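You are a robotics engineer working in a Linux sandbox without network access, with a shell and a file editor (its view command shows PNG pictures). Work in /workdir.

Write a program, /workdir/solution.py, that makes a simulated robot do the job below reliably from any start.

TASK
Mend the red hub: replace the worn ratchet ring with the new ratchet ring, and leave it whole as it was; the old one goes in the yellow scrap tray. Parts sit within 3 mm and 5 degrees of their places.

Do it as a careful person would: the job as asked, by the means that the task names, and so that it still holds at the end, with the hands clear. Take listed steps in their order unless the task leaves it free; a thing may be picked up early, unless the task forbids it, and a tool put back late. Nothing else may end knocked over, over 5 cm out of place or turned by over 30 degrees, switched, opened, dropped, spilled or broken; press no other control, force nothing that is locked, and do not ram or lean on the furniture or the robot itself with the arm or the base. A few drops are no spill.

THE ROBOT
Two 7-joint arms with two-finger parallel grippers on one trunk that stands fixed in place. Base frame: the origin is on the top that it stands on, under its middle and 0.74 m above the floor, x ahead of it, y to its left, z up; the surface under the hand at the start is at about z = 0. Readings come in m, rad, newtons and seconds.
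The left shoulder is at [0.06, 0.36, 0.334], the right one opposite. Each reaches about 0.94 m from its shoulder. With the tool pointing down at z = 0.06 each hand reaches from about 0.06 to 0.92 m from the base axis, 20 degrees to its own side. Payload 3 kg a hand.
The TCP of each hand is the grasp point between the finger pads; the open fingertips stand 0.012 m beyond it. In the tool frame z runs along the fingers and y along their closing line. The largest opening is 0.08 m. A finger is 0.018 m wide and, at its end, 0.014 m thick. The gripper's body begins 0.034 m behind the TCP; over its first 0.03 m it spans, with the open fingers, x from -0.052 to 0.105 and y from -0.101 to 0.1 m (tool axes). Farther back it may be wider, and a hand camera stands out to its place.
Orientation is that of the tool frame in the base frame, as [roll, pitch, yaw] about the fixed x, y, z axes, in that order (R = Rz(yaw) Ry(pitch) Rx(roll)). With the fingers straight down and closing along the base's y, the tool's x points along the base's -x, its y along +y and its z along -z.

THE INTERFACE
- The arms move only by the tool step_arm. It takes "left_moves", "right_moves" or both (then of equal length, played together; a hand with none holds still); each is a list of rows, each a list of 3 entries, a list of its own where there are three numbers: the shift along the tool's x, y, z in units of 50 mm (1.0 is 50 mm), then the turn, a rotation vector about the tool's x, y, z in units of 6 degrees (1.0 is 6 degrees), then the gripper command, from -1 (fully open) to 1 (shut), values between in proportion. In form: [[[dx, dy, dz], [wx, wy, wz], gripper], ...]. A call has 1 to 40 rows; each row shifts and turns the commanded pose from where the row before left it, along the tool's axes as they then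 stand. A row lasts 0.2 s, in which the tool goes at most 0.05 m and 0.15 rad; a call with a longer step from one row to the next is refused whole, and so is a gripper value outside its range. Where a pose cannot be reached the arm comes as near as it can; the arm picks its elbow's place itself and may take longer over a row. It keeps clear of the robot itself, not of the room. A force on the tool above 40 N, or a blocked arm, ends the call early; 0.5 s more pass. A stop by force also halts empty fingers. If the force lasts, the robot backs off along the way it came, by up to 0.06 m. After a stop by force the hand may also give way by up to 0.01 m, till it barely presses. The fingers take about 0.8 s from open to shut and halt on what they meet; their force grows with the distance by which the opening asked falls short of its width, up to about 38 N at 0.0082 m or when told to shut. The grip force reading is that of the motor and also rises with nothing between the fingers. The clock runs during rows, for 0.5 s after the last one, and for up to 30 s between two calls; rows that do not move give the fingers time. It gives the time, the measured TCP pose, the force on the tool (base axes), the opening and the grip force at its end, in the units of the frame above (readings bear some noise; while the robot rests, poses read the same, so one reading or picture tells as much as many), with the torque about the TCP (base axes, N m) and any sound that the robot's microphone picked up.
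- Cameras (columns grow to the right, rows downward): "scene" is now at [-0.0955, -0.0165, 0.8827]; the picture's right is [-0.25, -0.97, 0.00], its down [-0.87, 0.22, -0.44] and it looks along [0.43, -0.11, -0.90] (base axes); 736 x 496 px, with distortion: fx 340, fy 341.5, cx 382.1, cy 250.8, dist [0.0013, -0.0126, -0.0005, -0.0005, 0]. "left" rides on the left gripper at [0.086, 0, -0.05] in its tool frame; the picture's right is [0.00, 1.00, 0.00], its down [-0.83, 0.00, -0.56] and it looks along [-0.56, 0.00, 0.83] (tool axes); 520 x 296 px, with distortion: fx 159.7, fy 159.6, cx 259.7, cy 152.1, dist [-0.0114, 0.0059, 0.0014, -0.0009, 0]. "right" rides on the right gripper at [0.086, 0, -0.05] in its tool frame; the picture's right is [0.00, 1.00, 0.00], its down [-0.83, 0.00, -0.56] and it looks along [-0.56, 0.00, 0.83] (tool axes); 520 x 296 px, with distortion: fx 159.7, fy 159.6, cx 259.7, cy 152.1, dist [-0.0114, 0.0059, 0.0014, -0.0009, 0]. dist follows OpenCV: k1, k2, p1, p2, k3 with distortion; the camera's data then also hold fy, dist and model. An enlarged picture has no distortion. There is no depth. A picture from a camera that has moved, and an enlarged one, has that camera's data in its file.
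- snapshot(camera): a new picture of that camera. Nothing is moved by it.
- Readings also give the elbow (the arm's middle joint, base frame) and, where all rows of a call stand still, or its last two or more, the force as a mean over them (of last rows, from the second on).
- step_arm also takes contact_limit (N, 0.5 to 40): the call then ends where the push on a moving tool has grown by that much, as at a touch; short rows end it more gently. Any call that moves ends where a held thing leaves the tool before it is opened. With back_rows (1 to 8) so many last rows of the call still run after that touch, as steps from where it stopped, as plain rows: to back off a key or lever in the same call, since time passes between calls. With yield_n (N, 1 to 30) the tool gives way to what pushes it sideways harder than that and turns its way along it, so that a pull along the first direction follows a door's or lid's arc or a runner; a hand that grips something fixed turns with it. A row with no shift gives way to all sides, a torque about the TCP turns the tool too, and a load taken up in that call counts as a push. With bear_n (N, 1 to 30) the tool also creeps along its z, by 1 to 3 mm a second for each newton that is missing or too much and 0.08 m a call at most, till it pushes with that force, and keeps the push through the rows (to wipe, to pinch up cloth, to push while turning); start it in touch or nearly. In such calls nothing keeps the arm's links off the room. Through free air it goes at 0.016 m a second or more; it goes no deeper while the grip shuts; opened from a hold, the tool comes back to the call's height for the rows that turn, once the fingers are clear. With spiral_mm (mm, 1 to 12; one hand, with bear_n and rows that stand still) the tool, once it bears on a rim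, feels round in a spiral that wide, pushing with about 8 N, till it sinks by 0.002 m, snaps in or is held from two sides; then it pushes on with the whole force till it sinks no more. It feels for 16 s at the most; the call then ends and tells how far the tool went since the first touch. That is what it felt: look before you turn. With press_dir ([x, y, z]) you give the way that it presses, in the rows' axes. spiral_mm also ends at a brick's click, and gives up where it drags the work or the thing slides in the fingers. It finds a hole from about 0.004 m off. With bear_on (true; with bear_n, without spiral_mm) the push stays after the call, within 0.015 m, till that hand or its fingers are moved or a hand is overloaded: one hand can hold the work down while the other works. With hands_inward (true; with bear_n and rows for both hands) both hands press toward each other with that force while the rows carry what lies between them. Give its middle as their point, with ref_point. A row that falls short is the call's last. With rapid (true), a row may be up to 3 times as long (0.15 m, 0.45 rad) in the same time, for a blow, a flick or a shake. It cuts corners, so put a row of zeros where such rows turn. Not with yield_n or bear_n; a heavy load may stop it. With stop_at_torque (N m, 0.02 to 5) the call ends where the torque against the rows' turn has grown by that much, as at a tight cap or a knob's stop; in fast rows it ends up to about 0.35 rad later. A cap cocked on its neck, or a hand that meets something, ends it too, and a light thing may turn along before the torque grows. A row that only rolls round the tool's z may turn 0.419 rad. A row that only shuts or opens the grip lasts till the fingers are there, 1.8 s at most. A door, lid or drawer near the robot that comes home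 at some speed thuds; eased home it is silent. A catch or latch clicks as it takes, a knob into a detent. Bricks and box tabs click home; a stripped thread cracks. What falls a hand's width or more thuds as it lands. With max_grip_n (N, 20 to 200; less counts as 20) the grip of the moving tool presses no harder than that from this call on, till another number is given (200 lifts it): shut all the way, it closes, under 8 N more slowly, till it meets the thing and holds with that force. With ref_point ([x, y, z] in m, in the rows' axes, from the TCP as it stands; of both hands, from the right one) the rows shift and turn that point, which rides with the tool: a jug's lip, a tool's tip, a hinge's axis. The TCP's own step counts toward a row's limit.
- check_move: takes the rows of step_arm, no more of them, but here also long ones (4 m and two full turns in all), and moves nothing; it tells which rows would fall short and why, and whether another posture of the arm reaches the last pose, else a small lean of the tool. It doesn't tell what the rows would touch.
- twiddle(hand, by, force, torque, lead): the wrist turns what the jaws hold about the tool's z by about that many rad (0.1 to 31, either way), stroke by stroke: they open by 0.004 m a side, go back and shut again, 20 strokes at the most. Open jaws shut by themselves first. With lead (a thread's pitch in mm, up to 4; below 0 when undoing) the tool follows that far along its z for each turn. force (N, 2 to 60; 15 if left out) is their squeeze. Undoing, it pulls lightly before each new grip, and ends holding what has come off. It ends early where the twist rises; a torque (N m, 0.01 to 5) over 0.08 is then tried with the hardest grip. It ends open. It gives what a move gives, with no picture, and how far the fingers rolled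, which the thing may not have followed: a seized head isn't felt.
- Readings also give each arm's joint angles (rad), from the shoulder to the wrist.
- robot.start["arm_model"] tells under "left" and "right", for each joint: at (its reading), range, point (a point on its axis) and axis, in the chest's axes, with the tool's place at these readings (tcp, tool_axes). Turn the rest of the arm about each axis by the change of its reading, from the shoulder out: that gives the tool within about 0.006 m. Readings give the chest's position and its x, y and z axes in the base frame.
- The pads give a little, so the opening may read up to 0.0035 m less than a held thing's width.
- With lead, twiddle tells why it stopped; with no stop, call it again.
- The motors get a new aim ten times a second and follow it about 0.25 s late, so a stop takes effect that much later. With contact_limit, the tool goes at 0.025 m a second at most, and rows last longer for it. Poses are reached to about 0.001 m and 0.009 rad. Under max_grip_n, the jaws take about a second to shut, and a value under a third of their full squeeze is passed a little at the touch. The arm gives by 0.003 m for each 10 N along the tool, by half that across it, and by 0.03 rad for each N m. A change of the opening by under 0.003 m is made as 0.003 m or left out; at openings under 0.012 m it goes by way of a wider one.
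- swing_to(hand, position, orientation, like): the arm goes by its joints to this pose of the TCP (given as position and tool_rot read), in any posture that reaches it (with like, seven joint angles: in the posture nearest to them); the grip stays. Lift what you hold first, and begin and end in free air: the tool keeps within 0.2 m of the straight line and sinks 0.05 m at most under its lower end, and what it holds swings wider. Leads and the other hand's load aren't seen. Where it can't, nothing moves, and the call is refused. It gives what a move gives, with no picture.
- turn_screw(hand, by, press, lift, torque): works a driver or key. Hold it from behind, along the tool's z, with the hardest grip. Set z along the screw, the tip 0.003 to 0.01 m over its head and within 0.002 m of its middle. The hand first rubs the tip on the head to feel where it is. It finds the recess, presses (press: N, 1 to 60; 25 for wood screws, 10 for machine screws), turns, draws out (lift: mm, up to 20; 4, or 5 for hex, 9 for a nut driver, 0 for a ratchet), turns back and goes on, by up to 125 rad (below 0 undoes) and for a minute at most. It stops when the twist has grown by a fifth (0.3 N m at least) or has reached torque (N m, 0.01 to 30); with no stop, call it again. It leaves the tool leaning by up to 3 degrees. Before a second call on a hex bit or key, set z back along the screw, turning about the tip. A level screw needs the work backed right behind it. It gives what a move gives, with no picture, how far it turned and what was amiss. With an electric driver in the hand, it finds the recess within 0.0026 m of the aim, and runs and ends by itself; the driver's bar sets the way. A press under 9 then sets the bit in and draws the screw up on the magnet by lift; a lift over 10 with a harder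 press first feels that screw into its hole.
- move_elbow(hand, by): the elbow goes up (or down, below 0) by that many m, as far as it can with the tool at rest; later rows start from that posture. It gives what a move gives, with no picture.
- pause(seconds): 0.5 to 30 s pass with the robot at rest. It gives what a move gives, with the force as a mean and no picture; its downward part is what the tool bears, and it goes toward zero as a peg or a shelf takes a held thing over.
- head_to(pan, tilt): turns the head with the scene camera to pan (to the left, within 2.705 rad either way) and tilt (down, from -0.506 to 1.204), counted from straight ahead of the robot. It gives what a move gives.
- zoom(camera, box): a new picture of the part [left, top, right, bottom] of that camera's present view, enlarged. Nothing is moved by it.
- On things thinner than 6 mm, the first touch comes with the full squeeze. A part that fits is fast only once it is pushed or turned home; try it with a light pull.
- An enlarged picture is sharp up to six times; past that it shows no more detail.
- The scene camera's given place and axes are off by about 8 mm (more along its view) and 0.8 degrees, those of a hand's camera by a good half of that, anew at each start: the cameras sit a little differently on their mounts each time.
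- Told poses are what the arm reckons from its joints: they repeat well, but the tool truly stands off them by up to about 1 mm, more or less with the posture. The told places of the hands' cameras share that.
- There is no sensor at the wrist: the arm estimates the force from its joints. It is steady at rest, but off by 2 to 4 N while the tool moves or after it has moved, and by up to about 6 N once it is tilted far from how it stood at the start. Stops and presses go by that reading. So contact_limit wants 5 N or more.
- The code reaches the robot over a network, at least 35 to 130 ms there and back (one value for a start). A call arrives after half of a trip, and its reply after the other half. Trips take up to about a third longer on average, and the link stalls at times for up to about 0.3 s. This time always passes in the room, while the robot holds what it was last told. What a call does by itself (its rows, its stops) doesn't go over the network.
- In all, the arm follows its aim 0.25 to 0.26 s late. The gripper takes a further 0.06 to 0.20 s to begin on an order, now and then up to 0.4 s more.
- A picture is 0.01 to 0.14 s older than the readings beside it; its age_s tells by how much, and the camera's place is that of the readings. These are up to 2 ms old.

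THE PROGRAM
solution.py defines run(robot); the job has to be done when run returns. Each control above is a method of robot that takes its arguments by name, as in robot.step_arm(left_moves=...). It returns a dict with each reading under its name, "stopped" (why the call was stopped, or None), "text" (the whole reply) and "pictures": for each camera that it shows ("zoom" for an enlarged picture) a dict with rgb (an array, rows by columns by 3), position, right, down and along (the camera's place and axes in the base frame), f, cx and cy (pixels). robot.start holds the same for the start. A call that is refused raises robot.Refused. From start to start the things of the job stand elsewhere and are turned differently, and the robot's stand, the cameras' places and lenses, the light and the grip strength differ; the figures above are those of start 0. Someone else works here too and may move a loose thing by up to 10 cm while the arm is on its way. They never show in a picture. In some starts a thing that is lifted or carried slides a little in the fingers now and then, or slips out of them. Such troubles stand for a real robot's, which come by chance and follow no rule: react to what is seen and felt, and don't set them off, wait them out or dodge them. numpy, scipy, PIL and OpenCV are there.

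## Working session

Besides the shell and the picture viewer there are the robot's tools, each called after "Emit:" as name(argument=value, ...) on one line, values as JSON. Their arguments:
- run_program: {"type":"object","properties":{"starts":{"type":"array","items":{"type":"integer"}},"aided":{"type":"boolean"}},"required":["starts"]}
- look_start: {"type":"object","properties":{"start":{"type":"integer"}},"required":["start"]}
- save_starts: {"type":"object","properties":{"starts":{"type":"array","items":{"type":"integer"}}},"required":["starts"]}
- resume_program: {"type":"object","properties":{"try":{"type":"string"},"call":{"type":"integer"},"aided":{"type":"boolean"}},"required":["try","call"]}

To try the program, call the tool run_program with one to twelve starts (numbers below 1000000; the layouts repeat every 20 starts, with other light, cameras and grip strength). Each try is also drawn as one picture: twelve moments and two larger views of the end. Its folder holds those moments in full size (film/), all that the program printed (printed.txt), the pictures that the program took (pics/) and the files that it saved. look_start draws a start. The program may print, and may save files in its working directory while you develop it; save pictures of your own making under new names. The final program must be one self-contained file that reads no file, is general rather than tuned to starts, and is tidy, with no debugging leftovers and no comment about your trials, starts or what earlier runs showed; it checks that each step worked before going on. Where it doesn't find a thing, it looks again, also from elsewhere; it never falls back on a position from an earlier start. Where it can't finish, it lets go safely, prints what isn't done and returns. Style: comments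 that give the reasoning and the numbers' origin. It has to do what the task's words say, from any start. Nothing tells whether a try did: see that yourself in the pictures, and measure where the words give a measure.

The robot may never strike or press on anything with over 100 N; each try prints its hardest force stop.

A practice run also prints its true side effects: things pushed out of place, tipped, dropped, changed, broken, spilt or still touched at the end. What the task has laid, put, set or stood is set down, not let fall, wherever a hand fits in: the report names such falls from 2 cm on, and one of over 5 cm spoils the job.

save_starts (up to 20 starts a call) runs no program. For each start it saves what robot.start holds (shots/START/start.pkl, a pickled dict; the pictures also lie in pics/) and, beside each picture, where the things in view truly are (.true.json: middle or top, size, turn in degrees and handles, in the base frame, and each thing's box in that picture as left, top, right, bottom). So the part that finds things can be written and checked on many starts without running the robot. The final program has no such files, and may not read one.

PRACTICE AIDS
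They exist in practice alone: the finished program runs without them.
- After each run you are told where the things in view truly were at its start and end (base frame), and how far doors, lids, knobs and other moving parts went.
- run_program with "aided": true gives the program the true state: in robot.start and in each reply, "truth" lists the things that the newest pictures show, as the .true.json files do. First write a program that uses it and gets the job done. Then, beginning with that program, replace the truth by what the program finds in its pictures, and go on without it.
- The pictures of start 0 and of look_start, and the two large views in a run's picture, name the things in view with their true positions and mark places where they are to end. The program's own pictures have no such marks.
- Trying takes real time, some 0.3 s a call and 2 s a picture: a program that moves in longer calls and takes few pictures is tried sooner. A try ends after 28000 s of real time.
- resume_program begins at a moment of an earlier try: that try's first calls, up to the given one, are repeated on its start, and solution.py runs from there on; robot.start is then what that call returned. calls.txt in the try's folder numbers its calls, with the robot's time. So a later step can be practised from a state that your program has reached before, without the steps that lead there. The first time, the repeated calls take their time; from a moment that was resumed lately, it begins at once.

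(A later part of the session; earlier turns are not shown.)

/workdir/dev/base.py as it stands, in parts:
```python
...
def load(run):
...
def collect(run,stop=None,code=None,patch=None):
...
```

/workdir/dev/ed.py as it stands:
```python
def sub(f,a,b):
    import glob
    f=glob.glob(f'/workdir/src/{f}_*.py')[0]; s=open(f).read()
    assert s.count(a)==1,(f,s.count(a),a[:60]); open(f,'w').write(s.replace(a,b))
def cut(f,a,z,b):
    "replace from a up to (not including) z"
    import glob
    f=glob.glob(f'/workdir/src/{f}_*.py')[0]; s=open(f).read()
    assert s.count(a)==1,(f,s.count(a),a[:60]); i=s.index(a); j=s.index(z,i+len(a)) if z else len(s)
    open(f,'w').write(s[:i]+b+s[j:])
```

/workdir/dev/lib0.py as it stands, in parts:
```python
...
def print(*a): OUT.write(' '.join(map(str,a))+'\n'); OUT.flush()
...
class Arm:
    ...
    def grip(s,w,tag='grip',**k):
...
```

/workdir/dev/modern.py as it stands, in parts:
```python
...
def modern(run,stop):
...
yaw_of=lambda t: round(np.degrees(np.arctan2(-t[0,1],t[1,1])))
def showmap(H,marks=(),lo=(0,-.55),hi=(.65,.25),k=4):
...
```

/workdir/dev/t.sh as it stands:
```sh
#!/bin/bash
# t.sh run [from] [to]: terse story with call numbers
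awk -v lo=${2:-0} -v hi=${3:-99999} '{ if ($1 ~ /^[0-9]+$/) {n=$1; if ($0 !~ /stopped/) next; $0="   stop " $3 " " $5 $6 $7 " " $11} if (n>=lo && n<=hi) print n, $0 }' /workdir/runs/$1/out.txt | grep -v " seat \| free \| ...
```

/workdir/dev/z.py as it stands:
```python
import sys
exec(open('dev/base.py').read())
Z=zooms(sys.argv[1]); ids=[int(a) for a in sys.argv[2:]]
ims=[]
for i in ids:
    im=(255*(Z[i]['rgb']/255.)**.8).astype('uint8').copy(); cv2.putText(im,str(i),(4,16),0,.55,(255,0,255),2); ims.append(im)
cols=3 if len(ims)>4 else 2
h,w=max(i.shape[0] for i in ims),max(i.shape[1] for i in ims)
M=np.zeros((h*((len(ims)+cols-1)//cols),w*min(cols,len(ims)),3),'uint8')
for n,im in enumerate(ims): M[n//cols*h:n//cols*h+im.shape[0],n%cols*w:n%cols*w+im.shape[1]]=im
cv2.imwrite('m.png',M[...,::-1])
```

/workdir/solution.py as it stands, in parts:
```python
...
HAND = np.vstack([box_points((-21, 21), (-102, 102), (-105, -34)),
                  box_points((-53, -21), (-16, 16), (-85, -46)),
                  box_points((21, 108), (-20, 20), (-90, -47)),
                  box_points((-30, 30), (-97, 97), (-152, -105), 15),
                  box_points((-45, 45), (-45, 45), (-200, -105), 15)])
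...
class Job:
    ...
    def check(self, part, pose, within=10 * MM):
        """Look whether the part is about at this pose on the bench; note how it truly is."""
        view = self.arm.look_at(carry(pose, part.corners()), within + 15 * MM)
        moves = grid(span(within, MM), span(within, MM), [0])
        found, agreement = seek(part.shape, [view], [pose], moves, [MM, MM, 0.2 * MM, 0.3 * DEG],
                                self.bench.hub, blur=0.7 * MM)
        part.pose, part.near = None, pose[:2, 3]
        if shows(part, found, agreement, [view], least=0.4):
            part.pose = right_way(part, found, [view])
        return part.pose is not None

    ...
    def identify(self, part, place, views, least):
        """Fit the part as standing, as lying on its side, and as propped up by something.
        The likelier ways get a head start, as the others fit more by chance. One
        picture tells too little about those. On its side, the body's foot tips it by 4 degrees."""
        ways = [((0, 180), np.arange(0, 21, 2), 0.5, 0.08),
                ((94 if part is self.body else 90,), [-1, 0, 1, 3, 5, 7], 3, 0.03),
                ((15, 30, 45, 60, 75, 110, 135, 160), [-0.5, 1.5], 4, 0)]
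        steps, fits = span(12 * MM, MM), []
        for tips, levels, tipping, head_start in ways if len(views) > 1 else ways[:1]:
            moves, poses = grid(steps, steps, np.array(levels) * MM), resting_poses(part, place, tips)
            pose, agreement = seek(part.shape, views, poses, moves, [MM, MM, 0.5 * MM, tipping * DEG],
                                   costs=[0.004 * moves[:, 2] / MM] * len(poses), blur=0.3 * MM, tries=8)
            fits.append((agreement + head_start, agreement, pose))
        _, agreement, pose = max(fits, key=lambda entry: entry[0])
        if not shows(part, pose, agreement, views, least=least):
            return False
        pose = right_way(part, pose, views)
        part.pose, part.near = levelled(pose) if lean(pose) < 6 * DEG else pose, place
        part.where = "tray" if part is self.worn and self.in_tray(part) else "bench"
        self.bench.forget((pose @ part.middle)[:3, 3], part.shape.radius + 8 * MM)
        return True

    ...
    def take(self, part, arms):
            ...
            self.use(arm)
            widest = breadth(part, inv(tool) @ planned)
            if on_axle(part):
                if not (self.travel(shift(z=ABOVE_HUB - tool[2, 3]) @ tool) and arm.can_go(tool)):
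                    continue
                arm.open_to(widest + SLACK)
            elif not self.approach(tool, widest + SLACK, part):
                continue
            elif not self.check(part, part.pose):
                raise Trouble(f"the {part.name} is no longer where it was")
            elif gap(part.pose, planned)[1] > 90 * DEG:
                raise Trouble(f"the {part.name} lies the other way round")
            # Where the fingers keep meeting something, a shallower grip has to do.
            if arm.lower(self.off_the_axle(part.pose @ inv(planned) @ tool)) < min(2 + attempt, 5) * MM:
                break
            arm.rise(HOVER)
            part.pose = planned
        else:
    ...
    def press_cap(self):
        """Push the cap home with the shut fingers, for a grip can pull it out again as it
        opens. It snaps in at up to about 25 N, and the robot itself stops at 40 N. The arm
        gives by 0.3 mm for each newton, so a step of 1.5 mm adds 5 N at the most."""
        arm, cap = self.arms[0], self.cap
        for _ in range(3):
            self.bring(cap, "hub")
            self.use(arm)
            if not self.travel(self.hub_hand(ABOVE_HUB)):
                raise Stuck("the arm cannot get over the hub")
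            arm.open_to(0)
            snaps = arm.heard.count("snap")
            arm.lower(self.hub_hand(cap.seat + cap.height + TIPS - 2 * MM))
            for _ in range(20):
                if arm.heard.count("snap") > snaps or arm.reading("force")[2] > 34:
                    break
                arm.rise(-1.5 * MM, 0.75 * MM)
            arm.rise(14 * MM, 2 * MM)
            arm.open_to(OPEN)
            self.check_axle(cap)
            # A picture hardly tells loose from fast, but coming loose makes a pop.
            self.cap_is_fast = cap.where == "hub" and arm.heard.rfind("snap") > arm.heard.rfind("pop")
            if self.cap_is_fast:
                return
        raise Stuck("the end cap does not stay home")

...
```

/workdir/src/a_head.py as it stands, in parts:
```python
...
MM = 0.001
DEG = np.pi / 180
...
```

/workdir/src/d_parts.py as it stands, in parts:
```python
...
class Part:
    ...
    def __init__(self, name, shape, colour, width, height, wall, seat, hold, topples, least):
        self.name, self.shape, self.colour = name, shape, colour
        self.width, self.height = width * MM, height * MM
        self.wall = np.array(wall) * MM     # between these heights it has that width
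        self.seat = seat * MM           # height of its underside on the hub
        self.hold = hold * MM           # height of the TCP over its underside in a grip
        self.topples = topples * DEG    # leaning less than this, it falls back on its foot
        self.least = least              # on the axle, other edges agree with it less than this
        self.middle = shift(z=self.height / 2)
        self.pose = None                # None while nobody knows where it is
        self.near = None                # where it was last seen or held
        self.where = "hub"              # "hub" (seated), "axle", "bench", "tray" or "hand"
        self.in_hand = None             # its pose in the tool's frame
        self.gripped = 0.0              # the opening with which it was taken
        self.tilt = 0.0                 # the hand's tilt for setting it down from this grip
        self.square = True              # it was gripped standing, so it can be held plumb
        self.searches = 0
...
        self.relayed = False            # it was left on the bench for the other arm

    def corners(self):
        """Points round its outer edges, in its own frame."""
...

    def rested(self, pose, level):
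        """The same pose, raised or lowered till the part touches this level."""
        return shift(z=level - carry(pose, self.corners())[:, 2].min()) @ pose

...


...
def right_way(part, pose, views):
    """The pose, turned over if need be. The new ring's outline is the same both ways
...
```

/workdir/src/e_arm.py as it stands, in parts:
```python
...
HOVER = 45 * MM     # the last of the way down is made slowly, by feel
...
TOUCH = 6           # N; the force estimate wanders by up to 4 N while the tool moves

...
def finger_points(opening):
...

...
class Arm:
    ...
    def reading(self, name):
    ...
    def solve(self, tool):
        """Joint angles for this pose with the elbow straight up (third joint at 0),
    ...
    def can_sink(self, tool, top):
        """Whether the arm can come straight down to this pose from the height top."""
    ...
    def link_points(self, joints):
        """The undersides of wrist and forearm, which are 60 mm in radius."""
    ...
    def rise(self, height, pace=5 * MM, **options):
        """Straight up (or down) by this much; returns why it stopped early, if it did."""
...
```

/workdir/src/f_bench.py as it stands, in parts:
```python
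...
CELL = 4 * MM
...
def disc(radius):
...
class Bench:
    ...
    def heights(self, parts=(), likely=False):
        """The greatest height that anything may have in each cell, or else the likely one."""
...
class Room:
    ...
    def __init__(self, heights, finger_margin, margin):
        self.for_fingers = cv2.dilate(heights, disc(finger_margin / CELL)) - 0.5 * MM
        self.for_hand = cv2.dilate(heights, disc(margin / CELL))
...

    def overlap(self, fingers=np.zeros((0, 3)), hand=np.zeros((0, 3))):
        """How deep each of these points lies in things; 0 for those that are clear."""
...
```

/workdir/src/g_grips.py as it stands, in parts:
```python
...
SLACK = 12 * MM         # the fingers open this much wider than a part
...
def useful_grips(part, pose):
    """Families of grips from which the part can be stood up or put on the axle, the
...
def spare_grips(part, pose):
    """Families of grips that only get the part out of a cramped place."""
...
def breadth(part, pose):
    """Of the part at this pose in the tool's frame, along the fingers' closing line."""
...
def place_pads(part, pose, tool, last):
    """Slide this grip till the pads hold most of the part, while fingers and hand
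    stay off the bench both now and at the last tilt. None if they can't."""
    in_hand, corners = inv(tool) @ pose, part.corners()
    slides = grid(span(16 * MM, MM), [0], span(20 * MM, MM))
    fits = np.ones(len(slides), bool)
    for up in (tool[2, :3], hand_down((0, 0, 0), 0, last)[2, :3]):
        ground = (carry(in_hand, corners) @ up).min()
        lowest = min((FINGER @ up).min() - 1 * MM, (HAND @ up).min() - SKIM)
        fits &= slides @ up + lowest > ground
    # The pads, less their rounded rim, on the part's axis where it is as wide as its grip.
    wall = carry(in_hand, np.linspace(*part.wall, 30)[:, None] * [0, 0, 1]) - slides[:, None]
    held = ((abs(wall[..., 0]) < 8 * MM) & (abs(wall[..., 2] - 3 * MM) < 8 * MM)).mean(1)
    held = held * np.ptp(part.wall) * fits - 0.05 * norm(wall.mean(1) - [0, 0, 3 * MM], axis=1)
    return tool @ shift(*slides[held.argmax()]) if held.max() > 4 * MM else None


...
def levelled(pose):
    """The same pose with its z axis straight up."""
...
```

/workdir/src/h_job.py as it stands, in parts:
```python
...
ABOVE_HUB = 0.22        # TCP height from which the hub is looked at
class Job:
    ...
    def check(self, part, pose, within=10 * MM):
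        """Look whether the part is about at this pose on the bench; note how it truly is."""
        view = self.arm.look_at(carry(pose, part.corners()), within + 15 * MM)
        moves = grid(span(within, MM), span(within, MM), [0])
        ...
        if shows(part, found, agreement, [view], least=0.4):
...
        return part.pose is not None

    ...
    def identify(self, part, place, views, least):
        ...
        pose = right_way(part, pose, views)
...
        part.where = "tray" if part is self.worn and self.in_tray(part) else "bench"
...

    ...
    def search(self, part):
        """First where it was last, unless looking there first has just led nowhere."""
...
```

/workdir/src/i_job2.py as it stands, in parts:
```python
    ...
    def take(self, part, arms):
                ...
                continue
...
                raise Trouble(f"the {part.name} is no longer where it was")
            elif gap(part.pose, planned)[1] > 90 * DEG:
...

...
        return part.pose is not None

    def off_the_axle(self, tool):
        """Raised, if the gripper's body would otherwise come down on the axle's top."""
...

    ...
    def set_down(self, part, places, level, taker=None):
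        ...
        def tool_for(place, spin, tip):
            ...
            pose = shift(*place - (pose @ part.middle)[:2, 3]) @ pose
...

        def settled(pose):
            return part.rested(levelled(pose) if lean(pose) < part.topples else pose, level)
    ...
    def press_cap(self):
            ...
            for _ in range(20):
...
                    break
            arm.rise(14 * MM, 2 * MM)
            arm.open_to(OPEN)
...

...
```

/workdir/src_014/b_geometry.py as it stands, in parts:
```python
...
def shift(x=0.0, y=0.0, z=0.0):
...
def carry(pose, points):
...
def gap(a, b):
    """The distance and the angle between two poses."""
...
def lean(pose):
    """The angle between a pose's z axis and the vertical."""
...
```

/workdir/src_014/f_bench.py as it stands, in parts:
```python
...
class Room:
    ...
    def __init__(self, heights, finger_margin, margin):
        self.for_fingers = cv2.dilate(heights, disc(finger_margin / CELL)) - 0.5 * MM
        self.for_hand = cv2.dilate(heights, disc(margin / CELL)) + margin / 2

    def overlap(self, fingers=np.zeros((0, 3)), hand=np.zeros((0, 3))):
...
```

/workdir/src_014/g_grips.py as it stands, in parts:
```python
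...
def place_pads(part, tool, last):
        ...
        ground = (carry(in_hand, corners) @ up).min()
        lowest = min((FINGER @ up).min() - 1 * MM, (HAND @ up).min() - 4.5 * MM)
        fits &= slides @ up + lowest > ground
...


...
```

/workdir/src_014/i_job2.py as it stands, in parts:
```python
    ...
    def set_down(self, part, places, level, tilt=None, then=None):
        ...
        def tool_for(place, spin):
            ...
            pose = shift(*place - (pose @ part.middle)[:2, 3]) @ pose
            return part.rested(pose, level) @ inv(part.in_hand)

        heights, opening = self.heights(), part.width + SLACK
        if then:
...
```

```bash
cd /workdir && python3 - <<'E'
exec(open('dev/ed.py').read())
# a part is never sunk in the bench
sub('d','''        return shift(z=level - carry(pose, self.corners())[:, 2].min()) @ pose
''','''        return shift(z=level - carry(pose, self.corners())[:, 2].min()) @ pose

    def afloat(self, pose):
        """The same pose, raised if the measurement has sunk the part into the bench."""
        return max(pose, self.rested(pose, 0), key=lambda each: each[2, 3])
''')
sub('d','''        self.searches = 0
''','''        self.searches = 0
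        self.missed = None              # where the last look before a grip did not show it
''')
sub('h','part.pose = right_way(part, found, [view])','part.pose = part.afloat(right_way(part, found, [view]))')
sub('h','part.pose, part.near = levelled(pose) if lean(pose) < 6 * DEG else pose, place','part.pose, part.near = part.afloat(levelled(pose) if lean(pose) < 6 * DEG else pose), place')
sub('f','''        self.for_hand = cv2.dilate(heights, disc(margin / CELL)) + margin / 2
''','''        self.for_hand = cv2.dilate(heights, disc(margin / CELL))
        self.for_hand += np.where(self.for_hand > 0, margin / 2, SKIM - 0.5 * MM)
''')
sub('e','''TOUCH = 6 ''','''SKIM = 4.5 * MM     # a tilted hand keeps this far over the bare bench
TOUCH = 6 ''')
sub('g','(HAND @ up).min() - 4.5 * MM)','(HAND @ up).min() - SKIM)')
sub('i','''            return part.rested(pose, level) @ inv(part.in_hand)

        def settled''','''            tool = part.rested(pose, level) @ inv(part.in_hand)
            return shift(z=max(0, SKIM - carry(tool, HAND)[:, 2].min())) @ tool

        def settled''')
sub('i','''            elif not self.check(part, part.pose):
''','''            elif not self.still_there(part):
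''')
sub('i','''    def off_the_axle(self, tool):''','''    def still_there(self, part):
        """A last look before the grip. Something may hide the part from here, so it counts
        for nothing where a search has found the part again after just such a look."""
        pose, missed = part.pose, part.missed
        if not self.check(part, pose):
            part.missed = pose
            if missed is not None and gap(missed @ part.middle, pose @ part.middle)[0] < 5 * MM:
                part.pose = pose
        return part.pose is not None

    def off_the_axle(self, tool):''')
sub('i','''                if arm.heard.count("snap") > snaps or arm.reading("force")[2] > 34:
                    break
                arm.rise(-1.5 * MM, 0.75 * MM)
''','''                home = arm.heard.count("snap") > snaps or arm.reading("force")[2] > 30
                if home or arm.rise(-1.5 * MM, 0.75 * MM):
                    break
''')
E
for s in 109 111 113; do echo == $s; X=zzz W=150 dev/t.sh 024_start$s | grep -v "File\|yield\|~~\|Not done\|teeth\|shows\|likely\|Trace\|job\.\|self\.\|raise\|run_path" | tail -n 22; done
```

```text
== 109
229 grip spring left [0.309 -0.214 0.142 ] [0. 0.]
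238 down spring left [0.427 -0.159 0.013] [0. 0.]
252 stop l [0.428,-0.160,0.013] 0.024
256 ## NOTRUTH check spring [0.427 -0.160 -0. ]
261 grip worn ring left [0.309 -0.215 0.134] [0. 0.]
270 down worn ring left [0.416 -0.36 0.023] [0. 15.]
270 down worn ring left [0.416 -0.348 0.023] [0. 15.]
270 down worn ring left [0.408 -0.340 0.023] [0. 15.]
272 ## DROP worn ring [0.339 -0.128 0.440]
329 ## NOTRUTH identify worn ring [0.088 0.250 0.015]
329 ## the worn ring lies where no hand can grip it
383 ## NOTRUTH identify worn ring [0.088 0.25 0.016]
383 ## the worn ring lies where no hand can grip it
437 ## NOTRUTH identify worn ring [0.088 0.249 0.016]
437 ## the worn ring lies where no hand can grip it
491 ## NOTRUTH identify worn ring [0.089 0.25 0.016]
491 ## the worn ring lies where no hand can grip it
545 ## NOTRUTH identify worn ring [0.088 0.250 0.015]
545 ## the worn ring lies where no hand can grip it
545 ## the job has stopped: the worn ring did not get to the tray
545 
555 ## cpu 79.49 calls 556
== 111
426 ## RIGHT identify spring [-2.2 0.7 -0.8] lean 0 true [0.31, 0.188, 0.004] 0
426 grip spring right [0.307 0.188 0.013 ] [0. 0.]
453 thread spring [0.026 0.860 1.041]
458 grip body right [0.129 -0.025 0.021] [0. 0.]
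477 down body right [0.261 0.16 0.021] [0. 0.]
498 grip body right [0.258 0.163 0.021] [36. -34.753]
516 down body right [0.292 0.164 0.033] [-34.753 0. ]
530 stop r [0.292,0.164,0.034] 0.033
534 grip body right [0.313 0.178 0.024] [0.210 0. ]
560 thread body [-0.309 0.002 0.839]
565 ## the cap lies where no hand can grip it
608 ## RIGHT identify cap [-0.6 0.6 -1.4] lean 90 true [0.514, -0.001, 0.011] 90
608 ## the cap lies where no hand can grip it
652 ## RIGHT identify cap [-1. 0.7 -1. ] lean 90 true [0.514, -0.001, 0.011] 90
652 ## the cap lies where no hand can grip it
696 ## RIGHT identify cap [-0.7 0.7 -0.5] lean 90 true [0.514, -0.001, 0.011] 90
696 ## the cap lies where no hand can grip it
740 ## RIGHT identify cap [-0.9 0.6 -0.1] lean 90 true [0.514, -0.001, 0.011] 90
740 ## the cap lies where no hand can grip it
740 ## the job has stopped: the cap did not get to the hub
740 
748 ## cpu 117.2 calls 749
== 113
773 ## MISSED identify cap ([0.297, -0.171, 0.021], 104)
779 ## MISSED identify cap ([0.297, -0.171, 0.021], 104)
794 ## MISSED identify cap ([0.297, -0.171, 0.021], 104)
801 ## the cap was not found
846 ## MISSED identify cap ([0.297, -0.171, 0.021], 104)
859 ## MISSED identify cap ([0.297, -0.171, 0.021], 104)
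874 ## MISSED identify cap ([0.297, -0.171, 0.021], 104)
886 ## MISSED identify cap ([0.297, -0.171, 0.021], 104)
893 ## the cap was not found
938 ## MISSED identify cap ([0.297, -0.171, 0.021], 104)
949 ## MISSED identify cap ([0.297, -0.171, 0.021], 104)
964 ## MISSED identify cap ([0.297, -0.171, 0.021], 104)
978 ## MISSED identify cap ([0.297, -0.171, 0.021], 104)
988 ## the cap was not found
1033 ## MISSED identify cap ([0.297, -0.171, 0.021], 104)
1044 ## MISSED identify cap ([0.297, -0.171, 0.021], 104)
1059 ## MISSED identify cap ([0.297, -0.171, 0.021], 104)
1074 ## MISSED identify cap ([0.297, -0.171, 0.021], 104)
1081 ## the cap was not found
1081 ## the job has stopped: the cap did not get to the hub
1081 
1091 ## cpu 199.2 calls 1092
```

```bash
cd /workdir && python3 - <<'E'
import glob,re
for f in sorted(glob.glob('runs/*/out.txt')):
    L=open(f).read().split('\n')
    for i,l in enumerate(L):
        if 'left the tool' in l or ('stopped' in l and 'held thing' in l) or 'no longer in the fingers' in l:
            m=None
            for j in range(i,0,-1):
                m=re.search(r'^\s*(\d+) (\w+) \w [\d.]+ (\[[^\]]*\])',L[j])
                if m: break
            nxt=next((k for k in L[i:i+400] if k.lstrip().startswith('grip ')),'')
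            print(f[5:-8],m.group(1),m.group(2),m.group(3),'->',nxt.strip()[:75])
E
grep -h stopped runs/023*/out.txt | sed 's/.*stopped/stopped/' | cut -c1-70 | sort | uniq -c | sort -rn | head
```

```text
     13 stopped in row 3 (left hand): the force on the tool changed by as much
     10 stopped in row 3 (right hand): the force on the tool changed by as muc
      7 stopped in row 5 (right hand): the force on the tool changed by as muc
      6 stopped in row 2 (left hand): the force on the tool changed by as much
      5 stopped in row 2 (right hand): the force on the tool changed by as muc
      3 stopped in row 7 (right hand): the held thing left the tool; the comma
      2 stopped in row 4 (right hand): the held thing left the tool; the comma
      1 stopped in row 5 (right hand): the held thing left the tool; the comma
      1 stopped in row 4 (right hand): the force on the tool changed by as muc
      1 stopped in row 4 (right hand): the arm was blocked (forearm on somethiTraceback (most recent call last):
  File "<stdin>", line 11, in <module>
AttributeError: 'NoneType' object has no attribute 'group'
```

```bash
cd /workdir && python3 - <<'E'
import glob,re
for f in sorted(glob.glob('runs/0[12]*/out.txt')):
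    L=open(f).read().split('\n')
    for i,l in enumerate(L):
        if 'left the tool' in l or 'no longer in the fingers' in l:
            m=None
            for j in range(i,0,-1):
                m=re.search(r'^\s*(\d+) (\w+) \w [\d.]+ (\[[^\]]*\])',L[j])
                if m: break
            if not m: continue
            nxt=next((k for k in L[i:i+400] if k.lstrip().startswith('grip ')),'')
            print(f[5:-8],m.group(1),m.group(2),m.group(3),'->',re.sub(' +',' ',nxt.strip())[:65])
E
grep -h "arm was blocked" runs/02*/out.txt | cut -c1-200; grep -l "arm was blocked" runs/02*/out.txt
```

```text
013_start2 231 swing [0.3717, 0.0857, 0.2177] -> 
014_start5 145 step_ [0.2612, 0.0842, 0.1889] -> grip freehub body right [0.2603 0.0839 0.1434] [0. 0.] 0.07658
014_start5 760 step_ [0.3677, 0.2521, 0.0276] -> 
015_start5 106 swing [0.2402, -0.0444, 0.2258] -> grip end cap right [0.2577 0.0817 0.1729] [0.6701 0. ]
016_start12 159 step_ [0.309, -0.1149, 0.1888] -> grip freehub body left [ 0.31 -0.1156 0.1441] [0. 0.]
016_start18 233 swing [0.3003, -0.0311, 0.2397] -> grip spring right [0.3092 0.0349 0.1425] [0. 0.]
017_start100 547 step_ [0.355, -0.0278, 0.1554] -> grip freehub body left [ 0.3633 -0.0194 0.0229] [ 6. 63.6721]
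017_start103 154 step_ [0.3087, -0.2148, 0.1886] -> grip freehub body left [ 0.3096 -0.215 0.1442] [0. 0.]
017_start105 169 swing [0.312, 0.1629, 0.2423] -> grip spring right [0.2594 0.0847 0.1422] [0. 0.]
017_start107 1649 step_ [0.2665, -0.0905, 0.0975] -> grip spring right [ 0.2637 -0.0904 0.0134] [0. 0.]
019_start35 140 swing [0.2999, -0.1583, 0.2371] -> grip spring left [ 0.3101 -0.2652 0.143 ] [0. 0.]
019_start37 479 step_ [0.3374, -0.1399, 0.1864] -> grip end cap left [ 0.3789 -0.1727 0.0188] [30. 53.8168]
021_start35 199 step_ [0.224, -0.1088, 0.1548] -> grip worn ring right [ 0.2207 -0.1125 0.016 ] [15. 15.]
021_start37 309 step_ [0.2055, -0.1524, 0.1299] -> grip new ring left [ 0.2012 -0.1568 0.0152] [0. 0.]
021_start37 391 step_ [0.2846, -0.1099, 0.1353] -> grip spring left [ 0.283 -0.1058 0.0132] [0. 0.]
022_start23 144 step_ [0.3361, -0.0877, 0.1397] -> grip spring left [ 0.3096 -0.2152 0.1427] [0. 0.]
022_start23 330 swing [0.3281, -0.1407, 0.2236] -> grip freehub body left [ 0.2816 -0.0671 0.0179] [0. 0.]
022_start23 558 step_ [0.3357, -0.0876, 0.2223] -> grip freehub body left [ 0.3448 -0.1025 0.0244] [0. 0.]
022_start26 266 step_ [0.2665, -0.0902, 0.1161] -> grip spring left [ 0.2741 -0.096 0.0132] [0. 0.]
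023_start25 371 step_ [0.3684, 0.2324, 0.1588] -> grip freehub body right [0.3631 0.2314 0.0246] [0. 0.]
023_start27 137 step_ [0.292, 0.1637, 0.0693] -> grip spring right [0.3099 0.0351 0.1419] [0. 0.]
023_start27 263 step_ [0.3965, 0.1055, 0.1239] -> grip new ring right [0.3976 0.1136 0.0153] [15. 15.]
023_start27 464 swing [0.3325, 0.1572, 0.1786] -> grip freehub body right [0.2229 0.2106 0.0246] [18. 62.6039]
023_start29 164 swing [0.3513, -0.0967, 0.2235] -> grip worn ring left [ 0.3093 -0.2149 0.1345] [0. 0.]
023_start31 272 step_ [0.2929, 0.1642, 0.1269] -> grip freehub body right [0.2485 0.1889 0.0207] [ 6. 61.7519]
023_start31 334 step_ [0.2475, 0.1891, 0.2171] -> grip freehub body right [0.4655 0.0879 0.0202] [21. 61.6508]
023_start31 534 step_ [0.2085, 0.1183, 0.2181] -> grip freehub body right [0.2097 0.1932 0.0215] [12. 61.6673]
024_start110 226 step_ [0.1897, -0.0426, 0.0405] -> grip new ring left [ 0.1851 -0.0447 0.0141] [0. 0.]
024_start111 374 step_ [0.3113, 0.1921, 0.0391] -> grip spring right [0.3078 0.1887 0.013 ] [0. 0.]
024_start115 491 swing [0.2862, -0.2669, 0.2132] -> grip new ring left [ 0.2162 -0.2805 0.0139] [0. 0.]
024_start115 584 swing [0.3102, -0.2093, 0.2131] -> grip spring left [ 0.2821 -0.1648 0.013 ] [0. 0.]
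024_start115 697 swing [0.3854, -0.161, 0.3357] -> 
  538 step_ r 714.4 [0.4032, 0.2055, 0.0824] [-1.3, 1.1, -2.2] 0.0339 [1.14, 0.66, 0.02] stopped in row 4 (right hand): the arm was blocked (forearm on somethi
  389 step_ r 528.2 [0.4657, 0.0885, 0.0495] [1.1, -2.1, 0.7] 0.0471 [0.94, 0.61, -0.07] stopped in row 10 (right hand): the arm was blocked; the commanded pos
  399 step_ r 540.6 [0.4672, 0.0888, 0.0451] [0.9, -1.5, -0.4] 0.0471 [0.91, 0.62, -0.05] stopped in row 14 (right hand): the arm was blocked; the commanded pos
  408 step_ r 553.2 [0.4677, 0.0908, 0.0418] [0.7, -0.9, -0.7] 0.0471 [0.92, 0.63, -0.06] stopped in row 17 (right hand): the arm was blocked (forearm on someth
  418 step_ r 567.3 [0.4664, 0.0885, 0.0347] [1.1, -0.5, -0.1] 0.0471 [0.88, 0.64, -0.03] stopped in row 2 (right hand): the arm was blocked (forearm on somethi
  428 step_ r 580.9 [0.4673, 0.0874, 0.0452] [0.8, -0.6, -0.2] 0.0521 [0.88, 0.61, -0.04] stopped in row 13 (right hand): the arm was blocked; the commanded pos
  438 step_ r 595 [0.4671, 0.0881, 0.0374] [1.7, -2.2, 1.2] 0.0521 [0.9, 0.64, -0.04] stopped in row 17 (right hand): the arm was blocked; the commanded pos
runs/023_start27/out.txt
runs/023_start31/out.txt
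```

```bash
cd /workdir && X=zzz W=150 dev/t.sh 024_start111 60 300 | grep -v "teeth\|shows" | head -30; python3 - <<'E'
exec(open('dev/modern.py').read())
job=modern('024_start111',608)
p=job.cap
import types
print(p.pose, job.wall, job.bench.hub[:3,3])
E
python3 dev/z.py 024_start111 $(awk '$2=="zoom" && $1>598 && $1<=608 {print $1}' runs/024_start111/out.txt | tail -2) $(awk '$2=="zoom" && $1>575 && $1<=598 {print $1}' runs/024_start111/out.txt | sed -n '5p;7p')
```

```text
133 ## RIGHT identify new ring [-0.5 0.2 -0.6] lean 0 true [0.26, -0.046, 0.005] 0
137 grip cap right [0.309 0.035 0.175 ] [0. 0.]
146 down cap right [0.312 0.191 0.015] [0. 0.]
149 ## DROP cap [0.312 0.191 0.225]
187 likely cap (0.508,0.000)0.34 (0.644,0.132)0.09 (0.560,0.056)0.08 (0.520,0.256)0.08 (0.680,0.140)0.08
196 ## RIGHT identify cap [-0.9 0.3 0.5] lean 90 true [0.514, -0.001, 0.011] 90
201 grip body right [0.309 0.034 0.144 ] [0. 0.]
210 down body right [0.303 -0.103 0.023] [0. 0.]
212 ## DROP body [0.311 -0.037 0.239]
252 likely body (0.124,-0.020)0.33 (0.156,-0.024)0.17 (0.356,-0.200)0.06 (0.284,0.000)0.06 (0.000,0.004)0.06
263 ## RIGHT identify body [0.4 -0.7 -0.1] lean 95 true [0.126, -0.022, 0.019] 94
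268 grip spring right [0.308 0.034 0.142] [0. 0.]
277 down spring right [0.312 0.192 0.013] [0. 0.]
292 stop r [0.312,0.192,0.014] 0.024
300 grip worn ring right [0.308 0.035 0.134] [0. 0.]
replay ends at 608 end
None 0.6893794391473262 [ 0.31  0.04 -0.  ]
```

View /workdir/m.png

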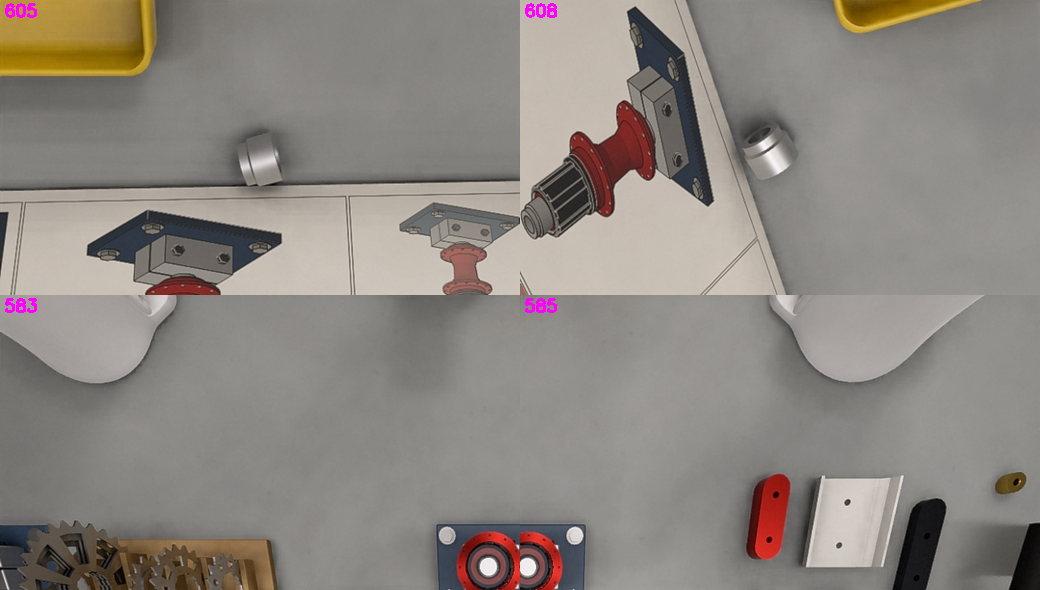

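```bash
cd /workdir && cat > dev/why.py <<'E'
exec(open('dev/modern.py').read())
def posed(run,stop,name):
    "state at this call, with the part's pose as it was last shown"
    rec,old,g=collect(run,stop); e=[e for e in rec if e['name']==name and e['ok']][-1]
    job=modern(run,stop); p=[p for p in job.parts if p.name==name][0]; p.pose=p.afloat(e['pose']); p.where='bench'
    return job,p
def why(job,p,n=10):
    H=job.heights(without=p,likely=True); out=[]
    for arm in job.arms:
        room=job.room(arm,H,(0,0))
        for fam in useful_grips(p,p.pose)+spare_grips(p,p.pose):
            for tool,last in fam:
                j=arm.solve(tool); op=breadth(p,inv(tool)@p.pose)+SLACK
                f=room.overlap(carry(tool,finger_points(op))).max(); h=room.overlap(hand=carry(tool,HAND)).max()
                l=room.overlap(hand=arm.link_points(j)).max() if j is not None else 9
                out.append((max(f,h,l),arm.side,yaw_of(tool),round(180-lean(tool)/DEG),round(last/DEG),f.round(3),h.round(3),np.round(l,3),j is not None and arm.can_sink(tool,ABOVE_HUB)))
    for o in sorted(out)[:n]: print(*o[1:])
    return H
E
python3 - <<'E'
exec(open('dev/why.py').read())
job,p=posed('024_start111',608,'end cap'); print(p.pose.round(3))
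H=why(job,p,14); showmap(H,[p.pose[:2,3]],lo=(0,-.35),hi=(.75,.45),k=4); import shutil; shutil.copy('m.png','m2.png')
E
```

```text
replay ends at 608 end
replay ends at 608 end
[[-0.    0.96  0.27  0.51]
 [ 0.    0.27 -0.96  0.01]
 [-1.   -0.   -0.    0.01]
 [ 0.    0.    0.    1.  ]]
left -150 45 45 0.036 0.224 0.0 True
left -165 30 30 0.032 0.248 0.0 True
left -150 30 30 0.037 0.248 0.0 True
right -150 30 30 0.037 0.248 0.0 False
right 30 28 -28 0.037 0.252 0.0 False
left -150 15 15 0.036 0.261 0.0 True
left 30 15 -15 0.036 0.262 0.0 True
right 106 0 54 0.038 0.274 0.0 True
left -135 45 45 0.039 0.275 0.0 True
right 106 3 54 0.04 0.277 0.0 True
right 106 6 54 0.039 0.277 0.0 True
left -135 30 30 0.039 0.278 0.0 True
right -135 30 30 0.039 0.278 0.0 False
right 106 9 54 0.047 0.279 0.0 True
```

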